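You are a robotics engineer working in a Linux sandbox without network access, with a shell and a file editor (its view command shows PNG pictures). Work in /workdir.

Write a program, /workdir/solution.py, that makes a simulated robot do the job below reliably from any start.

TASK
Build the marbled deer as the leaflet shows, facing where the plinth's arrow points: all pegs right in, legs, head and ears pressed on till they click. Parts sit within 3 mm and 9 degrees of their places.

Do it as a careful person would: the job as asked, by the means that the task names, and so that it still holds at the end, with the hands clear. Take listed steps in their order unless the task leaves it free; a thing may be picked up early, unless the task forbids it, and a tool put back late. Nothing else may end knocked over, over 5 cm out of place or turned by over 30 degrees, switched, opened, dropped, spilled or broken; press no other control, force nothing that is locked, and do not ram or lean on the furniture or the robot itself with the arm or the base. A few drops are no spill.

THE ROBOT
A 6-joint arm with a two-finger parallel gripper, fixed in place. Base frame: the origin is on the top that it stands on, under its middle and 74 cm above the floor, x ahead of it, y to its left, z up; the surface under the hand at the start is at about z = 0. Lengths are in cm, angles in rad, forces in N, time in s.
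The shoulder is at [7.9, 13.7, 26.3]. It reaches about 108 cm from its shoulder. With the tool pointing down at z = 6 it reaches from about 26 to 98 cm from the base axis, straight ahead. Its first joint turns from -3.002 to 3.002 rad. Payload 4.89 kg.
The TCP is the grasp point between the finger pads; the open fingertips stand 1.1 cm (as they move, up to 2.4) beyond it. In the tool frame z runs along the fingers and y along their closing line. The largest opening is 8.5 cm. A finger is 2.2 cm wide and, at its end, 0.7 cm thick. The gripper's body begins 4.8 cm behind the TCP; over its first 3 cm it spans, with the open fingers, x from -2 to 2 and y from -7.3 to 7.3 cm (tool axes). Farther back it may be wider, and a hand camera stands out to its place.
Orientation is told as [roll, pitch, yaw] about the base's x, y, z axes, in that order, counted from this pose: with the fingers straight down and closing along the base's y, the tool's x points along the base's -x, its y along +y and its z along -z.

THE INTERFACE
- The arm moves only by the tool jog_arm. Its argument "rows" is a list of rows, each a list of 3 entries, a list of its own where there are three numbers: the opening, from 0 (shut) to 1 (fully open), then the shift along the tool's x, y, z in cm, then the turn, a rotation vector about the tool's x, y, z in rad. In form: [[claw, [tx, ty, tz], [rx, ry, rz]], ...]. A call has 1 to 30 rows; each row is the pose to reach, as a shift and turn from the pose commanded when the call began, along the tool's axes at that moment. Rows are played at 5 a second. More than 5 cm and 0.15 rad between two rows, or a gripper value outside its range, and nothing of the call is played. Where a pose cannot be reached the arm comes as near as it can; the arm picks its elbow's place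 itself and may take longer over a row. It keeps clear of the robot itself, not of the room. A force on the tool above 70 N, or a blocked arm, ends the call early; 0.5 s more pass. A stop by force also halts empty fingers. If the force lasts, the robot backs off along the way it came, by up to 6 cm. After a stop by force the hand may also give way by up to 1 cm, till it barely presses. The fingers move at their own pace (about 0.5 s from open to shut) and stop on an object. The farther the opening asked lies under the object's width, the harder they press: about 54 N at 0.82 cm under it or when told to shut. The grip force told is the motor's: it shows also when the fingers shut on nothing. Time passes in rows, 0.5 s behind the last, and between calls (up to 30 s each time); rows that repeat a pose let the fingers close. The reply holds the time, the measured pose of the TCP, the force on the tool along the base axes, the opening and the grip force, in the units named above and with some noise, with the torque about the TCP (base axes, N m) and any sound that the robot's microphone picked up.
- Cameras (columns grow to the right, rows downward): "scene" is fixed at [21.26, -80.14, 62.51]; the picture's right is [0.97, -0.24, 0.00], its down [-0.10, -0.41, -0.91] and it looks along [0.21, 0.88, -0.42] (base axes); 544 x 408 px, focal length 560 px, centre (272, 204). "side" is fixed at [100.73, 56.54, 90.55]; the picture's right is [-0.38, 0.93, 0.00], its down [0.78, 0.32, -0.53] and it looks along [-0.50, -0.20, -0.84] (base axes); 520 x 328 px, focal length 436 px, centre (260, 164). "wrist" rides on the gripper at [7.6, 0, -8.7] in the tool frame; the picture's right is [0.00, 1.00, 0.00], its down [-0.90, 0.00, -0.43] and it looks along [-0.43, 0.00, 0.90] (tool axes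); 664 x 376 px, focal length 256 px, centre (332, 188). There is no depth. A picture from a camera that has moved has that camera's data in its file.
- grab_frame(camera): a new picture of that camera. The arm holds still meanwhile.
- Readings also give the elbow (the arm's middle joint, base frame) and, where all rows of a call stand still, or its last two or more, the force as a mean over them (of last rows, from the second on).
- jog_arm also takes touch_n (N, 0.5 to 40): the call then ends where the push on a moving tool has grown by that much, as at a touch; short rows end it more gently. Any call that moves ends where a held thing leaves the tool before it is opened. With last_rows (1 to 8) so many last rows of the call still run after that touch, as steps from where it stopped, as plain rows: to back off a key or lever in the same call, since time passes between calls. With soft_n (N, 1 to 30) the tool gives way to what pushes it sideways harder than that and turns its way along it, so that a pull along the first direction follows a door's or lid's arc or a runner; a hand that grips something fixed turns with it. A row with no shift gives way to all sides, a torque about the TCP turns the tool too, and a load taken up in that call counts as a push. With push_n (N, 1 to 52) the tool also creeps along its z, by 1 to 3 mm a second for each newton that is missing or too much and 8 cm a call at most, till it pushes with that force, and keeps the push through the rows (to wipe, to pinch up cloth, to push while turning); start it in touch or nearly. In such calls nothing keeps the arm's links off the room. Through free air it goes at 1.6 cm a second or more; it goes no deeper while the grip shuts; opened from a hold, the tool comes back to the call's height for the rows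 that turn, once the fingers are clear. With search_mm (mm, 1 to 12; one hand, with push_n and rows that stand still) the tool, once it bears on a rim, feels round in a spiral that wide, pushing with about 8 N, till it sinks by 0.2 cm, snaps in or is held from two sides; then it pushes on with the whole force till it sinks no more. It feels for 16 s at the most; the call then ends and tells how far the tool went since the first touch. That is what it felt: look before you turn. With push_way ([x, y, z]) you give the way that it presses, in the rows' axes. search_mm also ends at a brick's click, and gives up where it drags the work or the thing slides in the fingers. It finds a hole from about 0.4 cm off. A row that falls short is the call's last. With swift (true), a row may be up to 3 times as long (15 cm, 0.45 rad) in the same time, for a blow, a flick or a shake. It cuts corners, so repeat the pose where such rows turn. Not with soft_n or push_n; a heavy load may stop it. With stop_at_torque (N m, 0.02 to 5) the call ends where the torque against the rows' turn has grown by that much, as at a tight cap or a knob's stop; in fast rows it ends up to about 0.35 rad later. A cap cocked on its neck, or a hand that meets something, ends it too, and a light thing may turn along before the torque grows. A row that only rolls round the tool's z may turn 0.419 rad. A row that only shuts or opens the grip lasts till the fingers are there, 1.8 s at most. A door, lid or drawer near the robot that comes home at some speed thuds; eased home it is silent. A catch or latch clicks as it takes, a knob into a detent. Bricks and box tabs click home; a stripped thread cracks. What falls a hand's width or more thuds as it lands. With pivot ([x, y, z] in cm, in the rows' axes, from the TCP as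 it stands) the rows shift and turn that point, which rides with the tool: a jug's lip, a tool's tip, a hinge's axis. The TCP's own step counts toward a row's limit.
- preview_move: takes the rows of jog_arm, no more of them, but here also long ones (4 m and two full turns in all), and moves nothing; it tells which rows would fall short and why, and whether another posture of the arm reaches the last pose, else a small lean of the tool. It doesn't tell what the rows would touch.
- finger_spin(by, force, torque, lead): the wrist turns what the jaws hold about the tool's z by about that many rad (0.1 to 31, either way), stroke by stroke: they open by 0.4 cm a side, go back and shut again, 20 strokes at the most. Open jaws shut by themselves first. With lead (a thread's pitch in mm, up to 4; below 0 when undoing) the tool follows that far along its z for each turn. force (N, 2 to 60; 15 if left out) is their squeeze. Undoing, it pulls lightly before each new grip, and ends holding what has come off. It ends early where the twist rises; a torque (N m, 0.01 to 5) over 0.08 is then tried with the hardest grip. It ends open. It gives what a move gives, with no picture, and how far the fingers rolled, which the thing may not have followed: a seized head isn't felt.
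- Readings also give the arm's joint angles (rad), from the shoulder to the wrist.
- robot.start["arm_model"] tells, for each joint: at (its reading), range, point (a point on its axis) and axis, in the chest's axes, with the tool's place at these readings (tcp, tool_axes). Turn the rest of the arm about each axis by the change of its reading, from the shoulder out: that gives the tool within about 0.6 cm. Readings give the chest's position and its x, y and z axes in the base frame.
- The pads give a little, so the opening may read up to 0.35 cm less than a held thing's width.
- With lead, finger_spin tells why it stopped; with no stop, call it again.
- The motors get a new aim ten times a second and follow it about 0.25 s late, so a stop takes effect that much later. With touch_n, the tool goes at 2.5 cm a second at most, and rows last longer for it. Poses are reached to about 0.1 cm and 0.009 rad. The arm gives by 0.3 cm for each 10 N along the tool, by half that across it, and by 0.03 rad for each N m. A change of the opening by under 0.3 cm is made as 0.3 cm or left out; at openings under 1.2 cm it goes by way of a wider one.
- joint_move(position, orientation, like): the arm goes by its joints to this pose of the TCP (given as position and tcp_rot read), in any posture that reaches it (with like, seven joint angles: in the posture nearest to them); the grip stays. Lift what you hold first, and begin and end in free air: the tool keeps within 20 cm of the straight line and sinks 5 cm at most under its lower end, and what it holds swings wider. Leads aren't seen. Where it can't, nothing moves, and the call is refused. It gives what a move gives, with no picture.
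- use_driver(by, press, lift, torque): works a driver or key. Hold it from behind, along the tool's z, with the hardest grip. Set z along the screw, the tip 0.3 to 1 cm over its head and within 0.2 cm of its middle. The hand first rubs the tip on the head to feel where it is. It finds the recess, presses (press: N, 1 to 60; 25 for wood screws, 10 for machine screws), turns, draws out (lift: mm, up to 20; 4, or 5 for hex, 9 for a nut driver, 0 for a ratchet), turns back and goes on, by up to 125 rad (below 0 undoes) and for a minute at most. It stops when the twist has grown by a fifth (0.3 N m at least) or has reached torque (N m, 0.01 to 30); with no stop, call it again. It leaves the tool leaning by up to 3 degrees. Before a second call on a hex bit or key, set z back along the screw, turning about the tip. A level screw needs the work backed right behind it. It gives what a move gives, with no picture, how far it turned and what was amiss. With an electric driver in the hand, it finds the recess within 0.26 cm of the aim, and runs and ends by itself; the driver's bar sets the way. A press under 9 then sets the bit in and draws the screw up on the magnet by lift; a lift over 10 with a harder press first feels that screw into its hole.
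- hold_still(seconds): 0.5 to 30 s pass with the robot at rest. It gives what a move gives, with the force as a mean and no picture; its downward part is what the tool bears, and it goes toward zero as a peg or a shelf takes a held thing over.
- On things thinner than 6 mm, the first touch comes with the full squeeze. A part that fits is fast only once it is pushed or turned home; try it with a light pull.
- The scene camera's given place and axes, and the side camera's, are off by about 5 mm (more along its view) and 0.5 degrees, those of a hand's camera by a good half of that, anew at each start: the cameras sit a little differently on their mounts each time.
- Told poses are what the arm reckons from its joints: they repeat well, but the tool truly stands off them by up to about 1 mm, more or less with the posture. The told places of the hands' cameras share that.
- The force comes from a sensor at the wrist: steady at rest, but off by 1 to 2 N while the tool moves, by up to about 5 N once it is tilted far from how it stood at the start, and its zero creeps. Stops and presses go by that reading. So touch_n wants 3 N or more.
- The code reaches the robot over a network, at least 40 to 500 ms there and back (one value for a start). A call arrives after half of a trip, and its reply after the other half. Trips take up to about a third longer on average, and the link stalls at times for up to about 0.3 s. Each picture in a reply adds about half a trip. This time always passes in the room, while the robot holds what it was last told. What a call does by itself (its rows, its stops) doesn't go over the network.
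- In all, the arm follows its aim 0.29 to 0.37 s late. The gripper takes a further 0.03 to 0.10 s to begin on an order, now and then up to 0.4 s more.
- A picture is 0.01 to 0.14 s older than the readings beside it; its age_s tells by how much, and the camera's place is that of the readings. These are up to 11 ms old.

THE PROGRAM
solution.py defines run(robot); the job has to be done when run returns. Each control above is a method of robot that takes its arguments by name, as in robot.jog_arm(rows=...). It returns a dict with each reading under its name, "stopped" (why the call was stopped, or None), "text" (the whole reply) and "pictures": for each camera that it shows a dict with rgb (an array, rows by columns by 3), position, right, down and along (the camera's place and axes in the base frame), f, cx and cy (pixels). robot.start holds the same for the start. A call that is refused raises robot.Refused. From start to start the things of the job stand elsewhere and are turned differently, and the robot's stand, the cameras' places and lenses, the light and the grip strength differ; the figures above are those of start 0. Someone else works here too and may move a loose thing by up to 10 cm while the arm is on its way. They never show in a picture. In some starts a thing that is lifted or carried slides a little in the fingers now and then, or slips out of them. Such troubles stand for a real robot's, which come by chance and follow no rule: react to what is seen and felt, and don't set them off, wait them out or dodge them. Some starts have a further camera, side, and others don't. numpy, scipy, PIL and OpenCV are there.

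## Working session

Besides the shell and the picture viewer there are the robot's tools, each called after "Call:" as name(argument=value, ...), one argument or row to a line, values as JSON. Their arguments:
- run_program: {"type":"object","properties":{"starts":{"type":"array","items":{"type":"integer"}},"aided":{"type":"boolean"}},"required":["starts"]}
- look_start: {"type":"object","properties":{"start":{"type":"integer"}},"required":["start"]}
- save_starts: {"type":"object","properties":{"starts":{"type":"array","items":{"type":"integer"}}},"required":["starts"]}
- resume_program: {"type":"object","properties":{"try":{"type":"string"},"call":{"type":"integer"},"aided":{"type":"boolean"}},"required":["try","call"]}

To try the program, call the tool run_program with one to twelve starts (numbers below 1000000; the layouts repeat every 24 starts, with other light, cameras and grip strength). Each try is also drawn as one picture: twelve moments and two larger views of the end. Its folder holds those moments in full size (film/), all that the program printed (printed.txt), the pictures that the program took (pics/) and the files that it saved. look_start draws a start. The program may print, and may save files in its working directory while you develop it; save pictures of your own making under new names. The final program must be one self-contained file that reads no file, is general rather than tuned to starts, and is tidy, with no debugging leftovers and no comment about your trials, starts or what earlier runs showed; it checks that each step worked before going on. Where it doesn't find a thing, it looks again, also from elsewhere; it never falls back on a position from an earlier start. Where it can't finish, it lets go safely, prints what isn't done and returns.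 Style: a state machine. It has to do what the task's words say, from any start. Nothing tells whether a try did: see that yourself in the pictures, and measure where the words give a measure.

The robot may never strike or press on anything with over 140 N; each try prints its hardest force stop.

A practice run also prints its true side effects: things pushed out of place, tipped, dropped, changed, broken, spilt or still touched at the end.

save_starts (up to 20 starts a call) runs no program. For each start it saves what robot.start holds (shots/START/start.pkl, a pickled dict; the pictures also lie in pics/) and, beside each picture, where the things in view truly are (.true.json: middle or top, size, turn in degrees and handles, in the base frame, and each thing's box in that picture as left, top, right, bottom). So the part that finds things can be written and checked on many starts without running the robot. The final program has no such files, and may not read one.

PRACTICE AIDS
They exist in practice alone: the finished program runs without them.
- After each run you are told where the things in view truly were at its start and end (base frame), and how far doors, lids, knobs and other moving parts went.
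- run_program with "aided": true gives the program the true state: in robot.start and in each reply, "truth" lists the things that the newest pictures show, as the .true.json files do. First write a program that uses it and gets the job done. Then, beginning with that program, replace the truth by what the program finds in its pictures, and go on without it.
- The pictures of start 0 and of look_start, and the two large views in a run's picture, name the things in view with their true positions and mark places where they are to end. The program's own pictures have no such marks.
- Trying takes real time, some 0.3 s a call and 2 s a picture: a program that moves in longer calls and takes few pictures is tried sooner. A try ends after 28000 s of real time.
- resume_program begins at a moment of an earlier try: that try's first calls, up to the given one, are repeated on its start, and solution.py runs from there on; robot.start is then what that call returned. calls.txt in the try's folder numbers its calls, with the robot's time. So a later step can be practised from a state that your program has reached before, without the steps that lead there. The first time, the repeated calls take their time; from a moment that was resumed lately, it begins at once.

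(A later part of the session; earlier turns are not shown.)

```bash
cd /workdir/dev/src; cat g_grasps.py j_table.py
```

```text
# ---------------------------------------------------------------- grasps

# hand: the hand's pose in the part's axes; width: the part's width between the pads; centre: the point between them
Grasp = namedtuple("Grasp", "hand width centre cost")
PICK_PLAY, RELEASE_PLAY, SHOVE_WIDTH = 1.2, 0.8, 0.8
MOST_LEAN = 1.05
SPARE = 4.0


def pinches(kind):
    """The ways to pinch a part: a point in the pinched solid (None for the whole part), the closing line, and a cost."""
    def fan(point, axis, angles, cost):
        return [(point, turn(axis * np.radians(a)) @ (Y if axis is X else X), cost) for a in angles]

    if kind == "leg":
        return [((0, 0, 2.7), Y, 0), ((0, 0, 2.4), X, 0.5), (None, Z, SPARE)] + fan((0, 0, 2.7), Z, (30, 60, 120, 150), 2)
    if kind == "body":
        return fan((0, 0, 8.3), Z, (0, 90), 0) + [((0, 0, 3.2), Y, 1.5)] + fan((0, 0, 3.2), X, (-25, 25), SPARE)
    if kind == "head":
        return [((0, 0, 3.4), Y, 0), (None, Z, SPARE)] + fan((0, 0, 3.2), X, (20, 45, 60, 75, 105, 120, 135, 160), SPARE)
    if kind == "arm":
        return ([((0, 0, 3.6), Y, 0), ((0, 0, 2.8), Y, 1), (None, Z, SPARE)] + fan((0, 0, 2.8), Z, (70, 110), 2)
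                + fan((0, 0, 2.1), Z, (0, 20, 40, 140, 160), SPARE) + fan((-2.0, 0, 3.97), X, (0, 90), SPARE))
    if kind in ("muzzle", "tail"):
        middle, on_peg = ((0, 0, 1.2), (0, 2.0, 1.17)) if kind == "muzzle" else ((0, 0, 0.9), (0, -2.1, 0.97))
        return [(middle, X, 0), (middle, Z, 1), (None, Y, SPARE)] + fan(middle, Y, (25, 50, 130, 155), SPARE) + fan(on_peg, Y, (0, 90), SPARE)
    if kind == "collar":
        return [((0, 0, 0.43), X, 0), (None, Y, SPARE)] + fan((0, 0, 0.43), Z, (25, 50, 130, 155), 0.5) + [((x, 1.2, 0.43), Z, SPARE) for x in (-1.3, 1.3)]
    if kind == "antler":
        return ([((0.55, 0, 4.5), Y, 0), ((1.0, 0, 5.15), turn(Y * 0.43) @ X, 2)] + fan((0, 0, 1.9), Z, (0, 90), 1) + fan((0, 0, 1.9), Z, (25, 155), 2)
                + fan(None, Y, (0, 105), SPARE) + fan((0, 0, -0.6), Z, (0, 90), SPARE))
    side = 1 if kind == "left ear" else -1
    middle, leaf = carry(leaf_frame(side), (0, 0, 0.1)), leaf_frame(side)[:3, :3]
    return ([(middle, Y, 0), (None, unit([side * 0.57, 0, 1]), SPARE)] + fan((0, 0, -0.6), Z, (0, 90), SPARE)
            + [(middle, leaf @ turn(Z * roll) @ X, 0.3 + abs(roll)) for roll in (0, -0.2, 0.2)]
            + [(middle, leaf @ turn(Y * yaw) @ X, SPARE) for yaw in (-0.25, 0.25)] + [(middle, leaf @ turn(Z * roll) @ X, SPARE) for roll in (-0.5, 0.5, -1.2, 1.2)])


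@lru_cache(None)
def grasps(kind):
    """Every grasp of a part in which only the pads touch it, and do so well within their faces."""
    shape, found = SHAPES[kind], []
    for centre, line, cost in pinches(kind):
        points = shape.points if centre is None else min(shape.solids, key=lambda solid: solid.gap(np.array(centre))).points
        ends = [points[side * points @ line > (side * points @ line).max() - 0.003] for side in (-1, 1)]
        contacts = np.array([end.mean(0) if centre is None else np.clip(centre, end.min(0), end.max(0)) for end in ends])
        width, centre = np.ptp(points @ line), contacts.mean(0)
        cost += 20 * max(0.99 - unit(contacts[1] - contacts[0]) @ line, 0)
        first = Z if abs(line[2]) < 0.5 else Y
        first = unit(first - line * (first @ line))
        hands, costs = [], []
        for angle, sign in itertools.product(np.radians(np.arange(0, 360, 10)), (1, -1)):
            z = turn(line * angle) @ first
            x = np.cross(sign * line, z)
            for depth, aside in itertools.product((0.2, 0.32, 0.44, 0.56, 0.8, 1.2), (0, -0.4, 0.4, -0.75, 0.75)):
                tip = centre + z * depth + x * aside
                margin = min(((tip - contacts) @ z).min(), 1.1 - np.abs((tip - contacts) @ x).max())
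                if margin > 0.12:
                    hands.append(frame(tip - z * tip_reach(width), np.c_[x, sign * line, z]))
                    costs.append(cost + 4 * ramp(margin, 0.4, 0.0) ** 2 + 0.8 * (1.2 - depth) ** 2 + 1.8 * aside ** 2)
        if hands:
            pad, rest = (ball_gaps(placed_balls(np.array(hands), balls), balls[:, 3], shape.solids, -np.inf, 0.2) for balls in finger_balls(round(width + 0.1, 1)))
            found += [Grasp(hands[i], width, centre, costs[i]) for i in np.flatnonzero((pad > -0.06) & (rest > 0.1))]
    return found


def lean(poses):
    return np.arccos(np.clip(-poses[..., 2, 2], -1, 1))


def least_clearance(poses, moves, balls, solids, needed):
    """The least clearance of each pose over the moves; a pose is dropped once it has less than needed."""
    gap = np.full(len(poses), np.inf)
    for move in moves:
        some = np.flatnonzero(gap >= needed)
        if len(some):
            gap[some] = np.minimum(gap[some], clearance(move(poses[some]), balls, solids, -0.5))
    return gap


def backed_off(distance):
    return lambda poses: poses @ frame(-Z * distance)


def offset_by(shift):
    return lambda poses: frame(shift) @ poses


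def grasp_costs(options, part_pose, solids, play, moves, most_lean):
    """What it costs to hold a part at that pose with each grasp, having opened by play; inf where it can't be."""
    hands = part_pose @ np.array([g.hand for g in options])
    widths = np.round([g.width for g in options], 1)
    gap = np.full(len(options), -1.0)
    for width in set(widths):
        some = np.flatnonzero((widths == width) & (lean(hands) < most_lean) & (tip_height(hands, width) > -0.02))
        opened = min(width + play, FULL_WIDTH)
        shut = least_clearance(hands[some], [backed_off(0)] + moves, hand_balls(width), solids, 0.08)
        gap[some] = shut
        some = some[shut >= 0.08]
        gap[some] = np.minimum(gap[some], least_clearance(hands[some], map(backed_off, (0, 1.2, 2.5, 4)), hand_balls(opened), solids, 0.08))
    q = np.nan_to_num(joints(hands))
    strain = 2 * ramp(q[:, 2], 0.6, 0.2) + ramp(np.abs(q[:, 4] - np.pi / 2), 0.9, 1.25) + ramp(np.abs(q[:, 5]), 2.8, 3.0)
    return np.where(gap >= 0.08, 1.2 * lean(hands) ** 2 + 1.5 * ramp(gap, 0.5, 0.0) ** 2 + strain, np.inf)


def pick_costs(options, pose, solids):
    return grasp_costs(options, pose, solids, PICK_PLAY, [offset_by(Z * 1.5), offset_by(Z * 3)], MOST_LEAN)


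def seat_costs(options, pose, step, solids, coming_in=True):
    moves = [offset_by(-pose[:3, :3] @ step.way * (step.depth + more)) for more in (0, 2)]
    return grasp_costs(options, pose, solids, RELEASE_PLAY if coming_in else PICK_PLAY, moves * coming_in, 1.65)


def ranked(options, costs, most=None):
    """The grasps that can be, cheapest first, with their costs; of like grasps only the best."""
    best = {}
    for i in np.argsort(costs)[:np.isfinite(costs).sum()]:
        best.setdefault(options[i].hand[:3, :3].round(2).tobytes(), options[i]._replace(cost=costs[i]))
    return list(best.values())[:most]


def alike(one, other):
    return (one.hand[:3, :3] * other.hand[:3, :3]).sum() > 2.85


def own_costs(options):
    return np.array([grasp.cost for grasp in options])


def overhang(options, kind, downs):
    """For each grasp and each way down in the part's axes: the hand's lean, and how far it reaches below the part."""
    hands, widths = np.array([g.hand for g in options]), np.array([g.width for g in options])
    lowest = np.zeros((len(options), len(downs)))
    for width in set(widths):
        shut, opened = hand_balls(width), hand_balls(min(width + PICK_PLAY, FULL_WIDTH))
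        balls = np.r_[shut[shut[:, 3] < 0.1], opened[opened[:, 3] > 0.4] + [0, 0, 0, 0.1]]
        lowest[widths == width] = [(carry(hand, balls[:, :3]) @ downs.T + balls[:, 3:]).max(0) for hand in hands[widths == width]]
    return np.arccos(np.clip(hands[:, :3, 2] @ downs.T, -1, 1)), lowest - (SHAPES[kind].points @ downs.T).max(0)


def releases(options, kind):
    """For each grasp and each rest: what it costs to let the part go so that it comes to that rest, and the way down in which to."""
    rests, ends = settling(kind)
    leans, below = overhang(options, kind, DOWNS)
    safety = np.where(ends[:, None] != ends, BETWEEN, np.pi).min(1)
    costs = 1.2 * leans ** 2 + 2.5 * BETWEEN[np.arange(len(ends)), np.take(rests, ends)] + 6 * ramp(safety, 0.4, 0.1) + 4 * np.maximum(below, 0)
    costs[(leans > MOST_LEAN - 0.01) | (below > 0.8)] = np.inf
    costs = np.stack([np.where(ends == rest, costs, np.inf) for rest in range(len(rests))], 1)
    return costs.min(2), costs.argmin(2)


def onward_costs(options, kind, to_seat):
    """For each rest: the cost of getting the part from there to its seat, and the grasps that do it in one go."""
    leans, below = overhang(options, kind, DOWNS[settling(kind)[0]])
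    picks = np.where((leans < MOST_LEAN) & (below < 0.02), own_costs(options)[:, None] + 1.2 * leans ** 2, np.inf).T
    costs, hops = (picks + to_seat).min(1), np.full((len(picks), len(picks)), np.inf)
    for rest, pick in enumerate(picks):
        firsts = ranked(options, pick, 150)
        if firsts:
            hops[rest] = 3 + (own_costs(firsts)[:, None] + releases(firsts, kind)[0]).min(0)
    for _ in range(3):
        costs = np.minimum(costs, (hops + costs).min(1))
    return costs, [ranked(options, np.where(np.isfinite(pick), pick + to_seat, np.inf), 25) for pick in picks]


def stopover(part, options, to_pick, to_seat, spots, solids):
    """Where to set a part down for a new grasp: the cost, that pose, and the grasps that take it there."""
    kind, best = part.kind, (np.inf, None, [])
    firsts = ranked(options, own_costs(options) + to_pick, 200)
    if not firsts:
        return best
    onward, seconds = onward_costs(options, kind, to_seat)
    costs, downs = releases(firsts, kind)
    totals = own_costs(firsts)[:, None] + costs + onward
    for rest in np.argsort(totals.min(0))[:3]:
        for first in np.argsort(totals[:, rest])[:12:4]:
            if totals[first, rest] >= best[0]:
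                continue
            down, now = DOWNS[downs[first, rest]], -part.pose[2, :3]
            down = now if down @ now > 0.95 and underside(kind, part.pose) < 0.25 else down
            release = on_table(kind, levelled(down), max(overhang([firsts[first]], kind, down[None])[1].max(), 0))
            rested = on_table(kind, levelled(release[:3, :3] @ DOWNS[settling(kind)[0][rest]]) @ release[:3, :3])
            for spot, yaw in itertools.product(spots, np.radians(np.arange(0, 360, 45))):
                place = frame(spot, Z * yaw)
                there = own_costs(firsts) + pick_costs(firsts, place @ release, solids)
                total = totals[first, rest] + there[first] - firsts[first].cost
                if total < best[0]:
                    total += min(pick_costs(seconds[rest], place @ rested, solids).min(), 4) if seconds[rest] else 0
                    best = min(best, (total, place @ release, ranked(firsts, there)), key=lambda plan: plan[0])
    return best


def shoves(part, solids, home):
    """Ways to push a part to where it has more room, best first: the hand's pose behind it, and the shift."""
    points = carry(part.pose, np.concatenate([solid.points[::1 + len(solid.points) // 60] for solid in part.shape.solids]))
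    level, bulk = max(underside(part.kind, part.pose), 0), part.solids[0].middle
    near = [solid for solid in solids + STAND if solid.gap(bulk) < 30 and solid.points[:, 2].max() > level + 0.5]

    def room(where):
        return min([solid.gap(where).min() for solid in near], default=np.inf)

    plans, least = [], min(room(points), 0.1) - 0.12
    for way in turn(np.radians(np.arange(0, 360, 10))[:, None] * Z) @ X:
        free = list(itertools.takewhile(lambda length: room(points + way * length) > least, range(1, 12)))
        for length in free[2::2]:
            end = bulk + way * length
            worth = min(room(points + way * length), 3) + 0.25 * min(room(end + 12 * Z), 12) - 0.2 * max(polar(end)[0] - 85, 0)
            plans.append((0.08 * length + 0.02 * np.linalg.norm(end - home) - worth, way, length))
    for _, way, length in sorted(plans, key=lambda plan: plan[0]):
        across, hands, costs = np.cross(Z, way), [], []
        behind = bulk + way * (((points - bulk) @ way).min() - 2.1)
        for x, pitch, roll in itertools.product((way, -way, across, -across), np.linspace(-0.6, 0.6, 5), np.linspace(-0.6, 0.6, 7)):
            R = turn(way * roll) @ turn(across * pitch) @ np.c_[x, np.cross(x, Z), -Z]
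            T = frame(behind - R[:, 2] * tip_reach(SHOVE_WIDTH), R)
            for aside in np.linspace(-1, 1, 5):
                hands.append(shifted(T, across * aside + Z * (level + 0.15 - tip_height(T, SHOVE_WIDTH))))
                costs.append(abs(pitch) + 2 * abs(roll) + abs(aside) + 0.5 * abs(x @ across))
        hands, shift, balls = np.array(hands), way * (length + 1.0), hand_balls(SHOVE_WIDTH)
        gaps = least_clearance(hands, map(backed_off, (0, 2, 4)), balls, solids + part.solids, 0.1)
        gaps = np.minimum(gaps, least_clearance(hands, [offset_by(shift * share) for share in (1, 0.75, 0.5, 0.25)], balls, solids, 0.1))
        if gaps.max() >= 0.1:
            yield hands[np.argmin(np.where(gaps >= 0.1, costs, np.inf))], shift
# ---------------------------------------------------------------- what is known of the table

SEATS = {"plinth": np.eye(4)}
for _step in STEPS:
    SEATS[_step.name] = SEATS[_step.onto] @ _step.seat
KINDS = {"plinth": "plinth", **{step.name: step.kind for step in STEPS}}


class Thing:
    """A loose thing, where it was last seen, and how well it was made out there."""

    def __init__(self, kind, pose, score=1.0):
        self.kind, self.pose, self.score = kind, pose, score
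        self.snags = self.stopovers = 0

    @property
    def shape(self):
        return SHAPES[self.kind]

    @property
    def place(self):
        return carry(self.pose, self.shape.middle)

    @property
    def solids(self):
        return self.shape.moved(self.pose).solids


def family(kind):
    return kind.split()[-1]


class Table:
    """The loose things, the fixtures, and the deer as far as it is built."""

    def __init__(self):
        self.things, self.walls, self.known_top = [], [], []
        self.plinth = self.leaflet = None
        self.built = {"plinth": np.eye(4)}

    def wanted(self):
        """The kinds of the things that should be lying loose, each as often as it is there."""
        return ["block"] + [step.kind for step in STEPS if step.name not in self.built]

    def like(self, kind):
        return [thing for thing in self.things if family(thing.kind) == family(kind)]

    def share(self, kind):
        return sum(family(other) == family(kind) for other in self.wanted())

    def missing(self, score):
        """The kinds of which too few have been made out that well."""
        return sorted({kind for kind in self.wanted() if sum(thing.score >= score for thing in self.like(kind)) < self.share(kind)})

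    def add(self, thing):
        """Notes a thing; where that makes one too many of its kind, the least certain goes."""
        self.things.append(thing)
        self.known_top.append(thing.place)
        if len(self.like(thing.kind)) > self.share(thing.kind):
            self.things.remove(min(self.like(thing.kind), key=lambda other: other.score))

    def is_uneven(self, place):
        return min(solid.gap(place * [1, 1, 0]) for solid in self.solids() if is_support(solid)) < 4

    def explaining(self, colour):
        """The known solids that account for a patch of that colour in a picture."""
        return [solid for solid in self.solids() if not is_support(solid) or solid.colour == colour]

    def ground(self, step):
        """Places all over the table round the plinth, within the arm's reach."""
        steps = np.arange(-56, 57, step)
        places = self.plinth[:3, 3] * [1, 1, 0] + np.stack(np.meshgrid(steps, steps, [0]), -1).reshape(-1, 3)
        x, y, _ = carry(inverse(self.leaflet.pose), places).T
        return places[(np.min([solid.gap(places + Z) for solid in self.walls + STAND], 0) > 1) & ((np.abs(x) > 21) | (y < -9.5))
                      & (np.linalg.norm(places - self.plinth[:3, 3], axis=1) < 56) & (np.linalg.norm(places[:, :2] - BASE[:2], axis=1) < 102)]

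    def deer(self, names=None):
        """The built parts, or those of them that are named, in the plinth's axes."""
        names = self.built if names is None else names
        return sum((SHAPES[KINDS[name]].moved(self.built[name]) for name in names), Shape())

    def seat(self, step):
        return self.plinth @ self.built[step.onto] @ step.seat

    def deer_solids(self, without=None):
        return self.deer([name for name in self.built if name != without]).moved(self.plinth).solids

    def surroundings(self, without=None):
        return self.walls + [solid for thing in self.things + [self.leaflet] if thing not in (without, None) for solid in thing.solids]

    def solids(self, without=None):
        return self.surroundings(without) + ([] if self.plinth is None else self.deer_solids())

    def free_spots(self, without=None, count=2):
        """Roomy places within easy reach, on the part of the table where things have been seen to lie."""
        hull = cv2.convexHull(np.array(self.known_top, np.float32)[:, :2].copy())
        (left, near), (right, far) = hull.min((0, 1)), hull.max((0, 1))
        spots = np.array([(x, y, 0) for x in np.arange(left, right, 2) for y in np.arange(near, far, 2)
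                          if cv2.pointPolygonTest(hull, (float(x), float(y)), True) > -3])
        room = np.min([solid.gap(spots + 2 * Z) for solid in self.solids(without) + STAND], 0)
        tall = np.min([solid.gap(spots + 15 * Z) for solid in self.solids(without) + STAND], 0)
        merit = np.minimum(room, 10) + 0.3 * np.minimum(tall, 22) - 0.4 * np.maximum(np.abs(np.linalg.norm(spots[:, :2] - BASE[:2], axis=1) - 60) - 12, 0)
        chosen = []
        for i in np.argsort(-merit):
            if len(chosen) < count and room[i] > 4.5 and all(np.linalg.norm(spots[i] - other) > 10 for other in chosen):
                chosen.append(spots[i])
        return chosen


def viewpoints(place, distances, slants, mount):
    """Hand poses whose camera looks at a place, with the distance and the slant of each."""
    poses, notes = [], []
    for distance, slant, yaw in itertools.product(distances, slants, np.radians(np.arange(0, 360, 15))):
        R = turn(Z * yaw) @ HAND_DOWN @ turn(-Y * slant)
        poses.append(frame(place - R @ (mount[:3, 3] + distance * mount[:3, 2]), R))
        notes.append((distance, slant))
    return np.array(poses), *np.transpose(notes)


def hidden_share(eye, place, radius, screens):
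    """How much of a ball round a place the screens hide from an eye."""
    points = place + radius * np.array([0 * X, X, -X, Y, -Y, Z])
    return np.mean(first_hit(screens, eye, points - eye) < 1)
```

```bash
cd /workdir/dev/src; cat k_scout.py; cat ../shapes1.py | head -120
```

```text
# ---------------------------------------------------------------- looking round

ON_TABLE = np.array([1.0, 1.0, 0.1, 0.004, 0.004, 0.2])
LOOKOUT_HEIGHT = 45.0
UNKNOWN_GROUND = box((-150, -150, 0), (150, 150, 9.5), "none")
SURE, DOUBTFUL = 0.75, 0.5


class Scout:
    """Moves the hand about, and finds out with its camera how things lie."""

    def __init__(self, robot):
        self.hand, self.table = Hand(robot), Table()
        self.held, self.wary, self.pads = None, True, []

    def balls(self):
        """Balls that fill the open hand, or the hand and what it holds."""
        if self.held is None:
            return hand_balls(FULL_WIDTH)
        return np.r_[hand_balls(self.hand.width), [np.r_[solid.middle, 0.9 * solid.radius] for solid in self.held.solids]]

    def obstacles(self):
        """What the hand has to keep clear of: while it is wary, a part may be anywhere on the table."""
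        return self.table.solids() + [UNKNOWN_GROUND] * self.wary

    def travel(self, T, opening=FULL_WIDTH):
        """Goes to T if there is a free way, and returns whether there was; empty fingers go to that opening."""
        hand, obstacles = self.hand, self.obstacles()
        if self.held is not None:
            poses = route(hand.aim, T, self.balls(), obstacles)
        else:
            poses = route(hand.aim, T, hand_balls(opening), obstacles, 12.5)
            hand.opening = hand.opening if poses is None else opening
        if poses is not None:
            hand.go(poses)
        return poses is not None

    def rise(self, height):
        """Lifts the hand to at least that height and points it down."""
        here = self.hand.aim
        if here[2, 3] > height - 0.5 and lean(here) < 0.8:
            return
        inward = unit((BASE - here[:3, 3]) * [1, 1, 0]) * np.sign(polar(here[:3, 3])[0] - 55)
        poses = [shifted(upright(here, max(height, here[2, 3]) + up), inward * by) for by in (0, 6, 12, 22) for up in (0, 8, 16)]
        if not any(self.travel(pose) for pose in itertools.compress(poses, clearance(poses, self.balls(), self.obstacles()) > 1.5)):
            self.hand.move(here @ frame(-Z * 2))
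            raise NoWay("there is no way up")

    def look(self):
        view = self.hand.look()
        return view.behind(arm_screens(view.holder)[:-1] if self.held is None else [solid.moved(view.holder) for solid in self.held.solids])

    def look_at(self, place, distance, earlier=(), slant=0.0, screens=(), towards=None):
        """A picture of a place, from another side than the earlier views or along towards."""
        mount = self.hand.camera.mount
        poses, distances, slants = viewpoints(place, distance + np.array([0, 3, 7, 13, 22]), (-0.4, 0, 0.25, 0.5, 0.75), mount)
        gaps = clearance(poses, self.balls(), self.obstacles())
        sights = (poses @ mount)[:, :3, 2]
        cost = 0.25 * np.abs(np.nan_to_num(joints(poses)) - joints(self.hand.aim)).max(1) + 0.15 * (distances - distance) + 1.5 * np.abs(slants - slant)
        for view in earlier:
            cost += 3 * ramp(sights @ unit(place - view.pose[:3, 3]), 0.8, 1.0)
        if towards is not None:
            cost += 6 * (1 - sights @ towards)
        some = sorted(np.flatnonzero(gaps > 1.2), key=lambda i: cost[i])[:60]
        for i in sorted(some, key=lambda i: cost[i] + 4 * hidden_share((poses[i] @ mount)[:3, 3], place, 1.5, screens))[:8]:
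            if self.travel(poses[i]):
                return self.look()
        raise NoWay("there is no way to a place to look from")

    # ------------------------------------------------------------ the fixtures

    def look_round(self, place):
        """Three pictures to all sides from high above a place."""
        hand, views = self.hand, []
        above = upright(frame(place, hand.aim[:3, :3]), LOOKOUT_HEIGHT)
        if np.isnan(joints(above)).any():
            raise Trouble("the plinth seems out of reach")
        hand.go(by_joints(hand.aim, above))
        q = joints(hand.aim)
        for roll in np.array([2.1, 0, -2.1]) * np.sign(q[5] + 1e-6):
            hand.go(by_joints(hand.aim, links(np.r_[q[:5], roll][None])[0][0]))
            views.append(self.look())
        return views + [hand.look_from(name) for name in hand.fixed_cameras]

    def find_fixtures(self):
        """Finds the plinth, the leaflet and the wall; returns the pictures taken."""
        hand, table = self.hand, self.table
        hand.move(shifted(hand.aim, Z * max(LOOKOUT_HEIGHT - hand.aim[2, 3], 0)))
        self.find_pads()
        views = self.look_round(hand.aim[:3, 3])
        place, vote = find_dark_disc(views)
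        log("disc", place, vote)
        if vote < 0.4:
            raise Trouble("the plinth is not in sight")
        views = [view for view in views if view.camera is hand.camera] + self.look_round(place)
        matches = recognise(["plinth"], place, views, [], tries=6)
        leaflet, vote = find_leaflet(views, place)
        log("plinth", matches[0].score, matches[0].pose[:3, 3], "leaflet", leaflet.score, vote)
        if not matches or vote < 0.3:
            raise Trouble("the plinth and the leaflet can't be made out")
        table.plinth, table.leaflet = matches[0].pose, Thing("leaflet", leaflet.pose)
        table.walls = [box((-25, 12, 0), (80, 40, 150), "none").moved(leaflet.pose)]
        for side in (-1, 1):
            views.append(self.look_at(carry(leaflet.pose, (10 * side, 5, 22)), 35, slant=0.6, towards=leaflet.pose[:3, :3] @ unit([0, 1, -0.6])))
        leaflet, vote = find_leaflet(views, place)
        wall, wall_vote = find_wall(views, leaflet.pose)
        log("leaflet", leaflet.score, vote, "wall", wall_vote, twist(leaflet.pose, wall)[[1, 5]])
        table.leaflet.pose = leaflet.pose
        if wall_vote > 0.1:
            table.walls = [box((-150, -0.5, 0), (150, 40, 150), "none").moved(wall)]
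        return [view for view in views if view.camera is hand.camera]

    def find_pads(self):
        """Finds roughly where the camera truly sits, from how the pads show in it."""
        hand, camera, self.pads, found = self.hand, self.hand.camera, [], []
        for width in (2.5, FULL_WIDTH):
            hand.set_opening(width)
            view = hand.look().bare
            view.screens = []
            self.pads.append([pad_shape(hand.width), np.eye(4), [view], [0.01] * 3 + [1e-3] * 3])
        for offset in itertools.product((0, -0.25, 0.25, -0.5, 0.5), (0, -0.3, 0.3), (0, -0.45, 0.45)):
            camera.mount = camera.told @ frame(offset)
            calibrate(camera, [[shape, np.eye(4), views, spread] for shape, _, views, spread in self.pads], (6, 4, 3, 2, 1.5, 1))
            found.append((np.mean([fit(shape, T, views, spread, (1,)).score for shape, T, views, spread in self.pads]), camera.mount))
        camera.mount = max(found, key=lambda entry: entry[0])[1]
        log("pads", max(entry[0] for entry in found), twist(camera.told, camera.mount))

    def calibrate(self, distance, earlier):
        """Finds where the camera truly sits, from the pads and from the plinth seen from all sides."""
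        hand, table, views = self.hand, self.table, []
        for slant in (0, 0, 0, 0.4):
            views.append(self.look_at(carry(table.plinth, 1.6 * Z), distance, views, slant, table.surroundings()))
        screened = [view.behind(table.surroundings()) for view in views + earlier]
        start = recognise(["plinth"], table.plinth[:3, 3], views, table.surroundings(), tries=6, most_views=4)[0].pose
        plinth = [table.deer(), fit(table.deer(), start, screened, ON_TABLE, WIDE).pose, screened, [1, 1, 1, 0.003, 0.003, 0.2]]
        calibrate(hand.camera, self.pads + [plinth], NEAR + FINE)
        result = fit(table.deer(), plinth[1], screened, ON_TABLE, FINE)
        log("camera", twist(hand.camera.told, hand.camera.mount), "plinth", result.score, result.pose[:3, 3])
        snap("calib", [(v, table.deer(), result.pose) for v in screened[:4]])
        if result.score < DOUBTFUL:
            raise Trouble("the plinth can't be made out")
        table.plinth = result.pose
        return views

    # ------------------------------------------------------------ the loose things

    def make_out(self, kinds, place, views, screens, **options):
        """The best matches at a place; next to the block or the plinth a part may be raised and turned anyhow."""
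        matches = recognise(kinds, place, views, screens, **options)
        for rests, enough in ((raised, 0.9), (tumbled, 0.8)):
            best = max([match.score for match in matches], default=0)
            if kinds != ["block"] and best < enough and (self.table.is_uneven(place) or rests is tumbled and 0.35 < best < 0.65):
                matches += recognise(kinds, place, views, screens, rests, **options)
        return sorted(matches, key=merit, reverse=True)

    def identify(self, colour, place, views):
        """Notes the thing of that colour at a place, if there is one; adds pictures until two near ones show it."""
        table = self.table
        kinds = sorted({kind for kind in table.wanted() if MAIN_COLOUR[kind] == colour})
        screens, radius = table.solids(), min(SHAPES[kind].radius for kind in kinds)
        for _ in range(2):
            near = [view for view in views if np.linalg.norm(view.pose[:3, 3] - place) < 28 + 2 * radius]
            near = [patch.view for patch in best_patches(place, radius, near, screens, 2)] if near else []
            if len(near) < 2 or unit(place - near[0].pose[:3, 3]) @ unit(place - near[1].pose[:3, 3]) > 0.93:
                views.append(self.look_at(place, 20 + radius, near[:1], screens=screens))
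        matches = self.make_out(kinds, place, views, screens)
        log("spot", colour, place.round(), [(m.kind, round(float(m.score), 2), round(float(m.pose[2, 2]), 1)) for m in matches[:2]])
        if matches and matches[0].score > DOUBTFUL - 0.1:
            table.add(Thing(*matches[0]))

    def sort_out(self, views, tried, least_vote):
        """Goes through the spots of colour that nothing known explains, while things of that colour are missing or in doubt."""
        table, ground = self.table, self.table.ground(0.6)
        for colour in SIGNS:
            while any(MAIN_COLOUR[kind] == colour for kind in table.missing(SURE)):
                needed = least_vote if any(MAIN_COLOUR[kind] == colour for kind in table.missing(DOUBTFUL)) else 0.65
                places = [place for place, vote in find_spots(views, colour, ground, table.explaining(colour)) if vote > needed
                          and all(other != colour or np.linalg.norm((place - where)[:2]) > 2 for other, where in tried)]
                if not places:
                    break
                tried.append((colour, places[0]))
                with contextlib.suppress(NoWay):
                    self.identify(colour, places[0], views)

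    def search(self, views, focus, least_vote):
        """Finds the missing things: in these views, and then in new ones, farther and farther from the focus."""
        table, tried = self.table, []
        places = table.ground(4) + Z
        places = places[np.argsort(np.linalg.norm(places - focus, axis=1))]
        while True:
            self.sort_out(views, tried, least_vote)
            screens = table.solids()
            seen = sum(view.shows(places, screens) * (np.linalg.norm(places - view.pose[:3, 3], axis=1) < 60) for view in views)
            places = places[np.zeros(len(places)) + seen < 2]
            if not len(places) or not table.missing(0):
                return
            log("search", places[0].round(), table.missing(0))
            with contextlib.suppress(NoWay):
                for _ in range(2):
                    views.append(self.look_at(places[0], 32, views[-1:], slant=-0.4, screens=screens))
            places = places[np.linalg.norm(places - places[0], axis=1) > 14]

    def look_again(self, focus, least_vote):
        """Looks round a place anew, forgets the things that have gone from where they were, and finds the missing ones."""
        table, views, gone = self.table, [], []
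        self.rise(13)
        self.wary = True
        for _ in range(3):
            views.append(self.look_at(focus * [1, 1, 0], 33, views, slant=-0.2, screens=table.deer_solids()))
        for thing in list(table.things):
            screens = table.solids(thing)
            patches = best_patches(thing.place, thing.shape.radius + 2, views, screens, 2)
            if len(patches) == 2 and np.linalg.norm((thing.place - focus)[:2]) < 25:
                result = refine(thing.kind, thing.pose, [patch.view for patch in patches], screens, FINE)
                if judge(thing.kind, result, patches).score < 0.45:
                    log("gone", thing.kind)
                    table.things.remove(thing)
                    gone.append(Thing(thing.kind, thing.pose, 0.0))
        self.search(views, focus, least_vote)
        for thing in gone:
            table.add(thing)
        self.wary = False

    def inspect(self, part):
        """Looks closely at a loose part until it is clear what it is and how it lies; returns the pictures."""
        table, place = self.table, part.place
        screens, distance = table.solids(part), 12.5 + 0.9 * part.shape.radius
        kinds = sorted({kind for kind in table.wanted() if MAIN_COLOUR[kind] == MAIN_COLOUR[part.kind]} | {part.kind})
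        views = [self.look_at(place, distance, screens=screens)]
        if part.score > DOUBTFUL and refine(part.kind, part.pose, views, screens, WIDE).score < 0.3:
            table.things.remove(part)
            raise Trouble(f"the {part.kind} is no longer where it was")
        hints, front = [part], heading(part.pose[:3, 1] if abs(part.pose[2, 1]) < 0.7 else part.pose[:3, 0])
        for side in (None, front, front + np.pi, front + np.pi / 2):
            towards = None if side is None else turn(Z * side) @ unit([1, 0, -0.7])
            views.append(self.look_at(place, distance, views, 0.3 if side is None else 0.6, screens, towards))
            matches = self.make_out(kinds, place, views, screens, most_views=len(views), hints=hints)
            best = matches[0] if matches else Match(part.kind, part.pose, 0.0)
            rivals = [match for match in matches if differ(match, best)][:1]
            log("inspect", best.kind, best.score, best.pose[2].round(2), [(m.kind, round(float(m.score), 2), round(float(m.pose[2, 2]), 1)) for m in rivals])
            if best.score < 0.3 or best.score > SURE and all((merit(best) - merit(rival)) * len(views) > 0.16 for rival in rivals):
                break
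            hints = [best] + rivals
        snap("inspect", [(v, SHAPES[best.kind], best.pose, screens) for v in views])
        table.things.remove(part)
        if best.score < DOUBTFUL:
            raise Trouble(f"the {part.kind} can't be made out where it was")
        part.kind, part.pose, part.score = best.kind, best.pose, 1 + best.score
        table.add(part)
        return views
P0,SIG,BUILD={},{},{}
def shape(name,**params):
    P0[name]={k:(v[0] if isinstance(v,tuple) else v) for k,v in params.items()}; SIG[name]={k:(v[1] if isinstance(v,tuple) else .1) for k,v in params.items()}
    def deco(f): BUILD[name]=lambda P,**kw:f(types.SimpleNamespace(**P),**kw)
    return deco
def sblob(a,b,c,colour,power,low=-1.,high=1.,n=40,rims=(),e=2.,taper=0.):
    s=blob(a,b,c,colour,power,low,high,n,rims); p=s.points.copy(); r=np.hypot(p[:,0]/a,p[:,1]/b)+1e-9
    k=r/((np.abs(p[:,0]/a)**e+np.abs(p[:,1]/b)**e)**(1/e)+1e-9)*(1+taper*p[:,2]/c); p[:,:2]*=k[:,None]
    return Solid(p,colour,lines=s.lines)
@shape('muzzle',a=1.796,b=1.11,c=1.356,p=(2.87,.5),low=-.86,z=1.165,y=0.,e=(2.,.3),taper=(0,.05),half=(.455,.02),L=1.63,pz=1.17,na=.634,nb=.372,nc=.441,ny=-1.012,nz=1.567,np_=(2.,.4))
def _(P): return Shape([sblob(P.a,P.b,P.c,"white",P.p,P.low,e=P.e,taper=P.taper).at((0,P.y,P.z)),peg(P.half,P.L,"white").at((0,1.0,P.pz),-X*np.pi/2),blob(P.na,P.nb,P.nc,"black",P.np_,n=24).at((0,P.ny,P.nz))])
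@shape('tail',a=1.104,b=1.259,c=1.16,p=(2.465,.5),low=-.673,z=.781,y=0.,e=(2.,.3),taper=(0,.05),half=(.455,.02),L=1.64,pz=.973)
def _(P): return Shape([sblob(P.a,P.b,P.c,"white",P.p,P.low,e=P.e,taper=P.taper).at((0,P.y,P.z)),peg(P.half,P.L,"white").at((0,-1.1,P.pz),X*np.pi/2)])
@shape('arm',a=1.15,b=1.293,c=2.47,p=(2.97,.5),z=2.783,e=(2.,.3),taper=(0,.05),half=(.455,.02),L=1.556,pz=3.973,ha=.885,hb=1.05,hc=.776,hp=(3.13,.5),hlow=-.856,hz=.664)
def _(P): return Shape([sblob(P.a,P.b,P.c,"blue",P.p,e=P.e,taper=P.taper).at((0,0,P.z)),peg(P.half,P.L,"white").at((-1.1,0,P.pz),-Y*np.pi/2),blob(P.ha,P.hb,P.hc,"black",P.hp,P.hlow,n=24).at((0,0,P.hz))])
@shape('leg',a=1.806,b=2.013,c=2.8,p=(4.24,.6),low=-.739,high=.822,z=(2.07,0),e=(2.,.3),taper=(0,.05),r=(.5,.03),top=5.76,ta=.76,tb=1.,tc=.7,tp=(4.7,.8),tlow=-.92,tx=.68,ty=-1.96,tz=.645,hole=(.464,.03))
def _(P):
    shin=sblob(P.a,P.b,P.c,"blue",P.p,P.low,P.high,rims=(0,-1),e=P.e,taper=P.taper).at((0,0,P.z)); pin=lathe([(P.r,P.r,4.3),(P.r,P.r,P.top-.1),(P.r-.1,P.r-.1,P.top)],"white",20)
    return Shape([shin,pin]+[blob(P.ta,P.tb,P.tc,"black",P.tp,P.tlow,n=24).at((s*P.tx,P.ty,P.tz)) for s in(-1,1)],[Mark(square(P.hole,P.z+P.c*P.low),-Z,"hole")])
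@shape('ear',a=1.055,b=.61,c=1.99,p=(2.,.4),e=(2.,.3),taper=(0,.05),lx=1.195,ly=0.,lz=1.715,ang=(.73,.05),half=(.356,.02),L=1.13,r=.653,top=.68,edge=.06,wa=.6,wb=.22,wc=1.35,wy=-.45,wz=.12,ma=.537,mc=1.28,my=-.515,mz=.25)
def _(P,side):
    leaf=frame((side*P.lx,P.ly,P.lz),side*P.ang*Y); patch=ring(P.ma,P.mc,0,16)
    return Shape([sblob(P.a,P.b,P.c,"blue",P.p,e=P.e,taper=P.taper).moved(leaf),peg(P.half,P.L,"white",root=0).at(axes=X*np.pi),soft_cylinder(P.r,0,P.top,"blue",P.edge),blob(P.wa,P.wb,P.wc,"white",n=24).at((0,P.wy,P.wz)).moved(leaf)],
                 [Mark(np.c_[patch[:,0],np.full(16,P.my),patch[:,1]+P.mz],-Y,"white").moved(leaf)])
@shape('antler',r0=(.482,.03),z1=2.97,r1=(.492,.03),x2=1.217,z2=5.64,x3=.05,z3=3.368,x4=2.018,z4=4.126,r2=(.409,.03),x5=.643,z5=4.02,x6=-.283,z6=5.642,r3=(.412,.03),half=(.356,.02),L=1.2,r=.68,top=.5,edge=.06,low=(0.,0))
def _(P):
    rods=[((0,.55),(0,P.z1),P.r0),((0,P.z1),(P.x2,P.z2),P.r1),((P.x3,P.z3),(P.x4,P.z4),P.r2),((P.x5,P.z5),(P.x6,P.z6),P.r3)]
    solids=[rod((a[0],0,a[1]),(b[0],0,b[1]),r,"gold") for a,b,r in rods]
    return Shape([solids[0],peg(P.half,P.L,"gold",root=0).at(axes=X*np.pi),soft_cylinder(P.r,P.low,P.top,"gold",P.edge)]+solids[1:])
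@shape('head',a=4.505,b=2.9,c=3.52,p=(2.77,.3),mid=3.16,low=-.898,e=(2.,.2),taper=(0,.05),sz=2.4,sh=(.46,.03),br=.835,x1=3.2,z1=6.515,x2=1.25,z2=6.77,edge=.08,hole=(.364,.03),ea=.38,eb=.295,ec=.487,ex=1.88,ey=-2.523,ez=4.28)
def _(P):
    size=(P.a,P.b,P.c,P.p); solids=[sblob(*size[:3],"pink",P.p,P.low,n=48,e=P.e,taper=P.taper).at((0,0,P.mid))]; marks=[side_socket(size,P.mid,P.sz,P.sh,-Y)]
    for s in(-1,1):
        for x,z in((P.x1,P.z1),(P.x2,P.z2)): solids.append(soft_cylinder(P.br,z-1.8,z,"pink",P.edge).at((s*x,0,0))); marks.append(Mark(square(P.hole,z)+s*x*X,Z,"hole"))
        solids.append(blob(P.ea,P.eb,P.ec,"black",n=16).at((s*P.ex,P.ey,P.ez)))
    return Shape(solids,marks)
@shape('body',a=4.11,b=2.81,c=4.,p=(2.756,.3),mid=2.88,low=-.72,e=(2.,.2),taper=(0,.05),tz=2.19,az=4.29,sh=(.46,.03),half=(.605,.03),L=2.55,ba=1.51,bc=1.243,bz=2.91)
def _(P):
    size=(P.a,P.b,P.c,P.p); belly=ring(P.ba,P.bc,0,16); belly=np.c_[belly[:,0],-P.b*np.sqrt(1-(belly[:,0]/P.a)**2-np.abs(belly[:,1]/P.c)**P.p),belly[:,1]+P.bz]
    return Shape([sblob(*size[:3],"pink",P.p,P.low,n=48,e=P.e,taper=P.taper).at((0,0,P.mid)),peg(P.half,P.L,"white").at((0,0,6.6))],
                 [side_socket(size,P.mid,P.tz,P.sh,Y)]+[side_socket(size,P.mid,P.az,P.sh,w) for w in(X,-X)]+[Mark(belly,-Y,"white")])
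```

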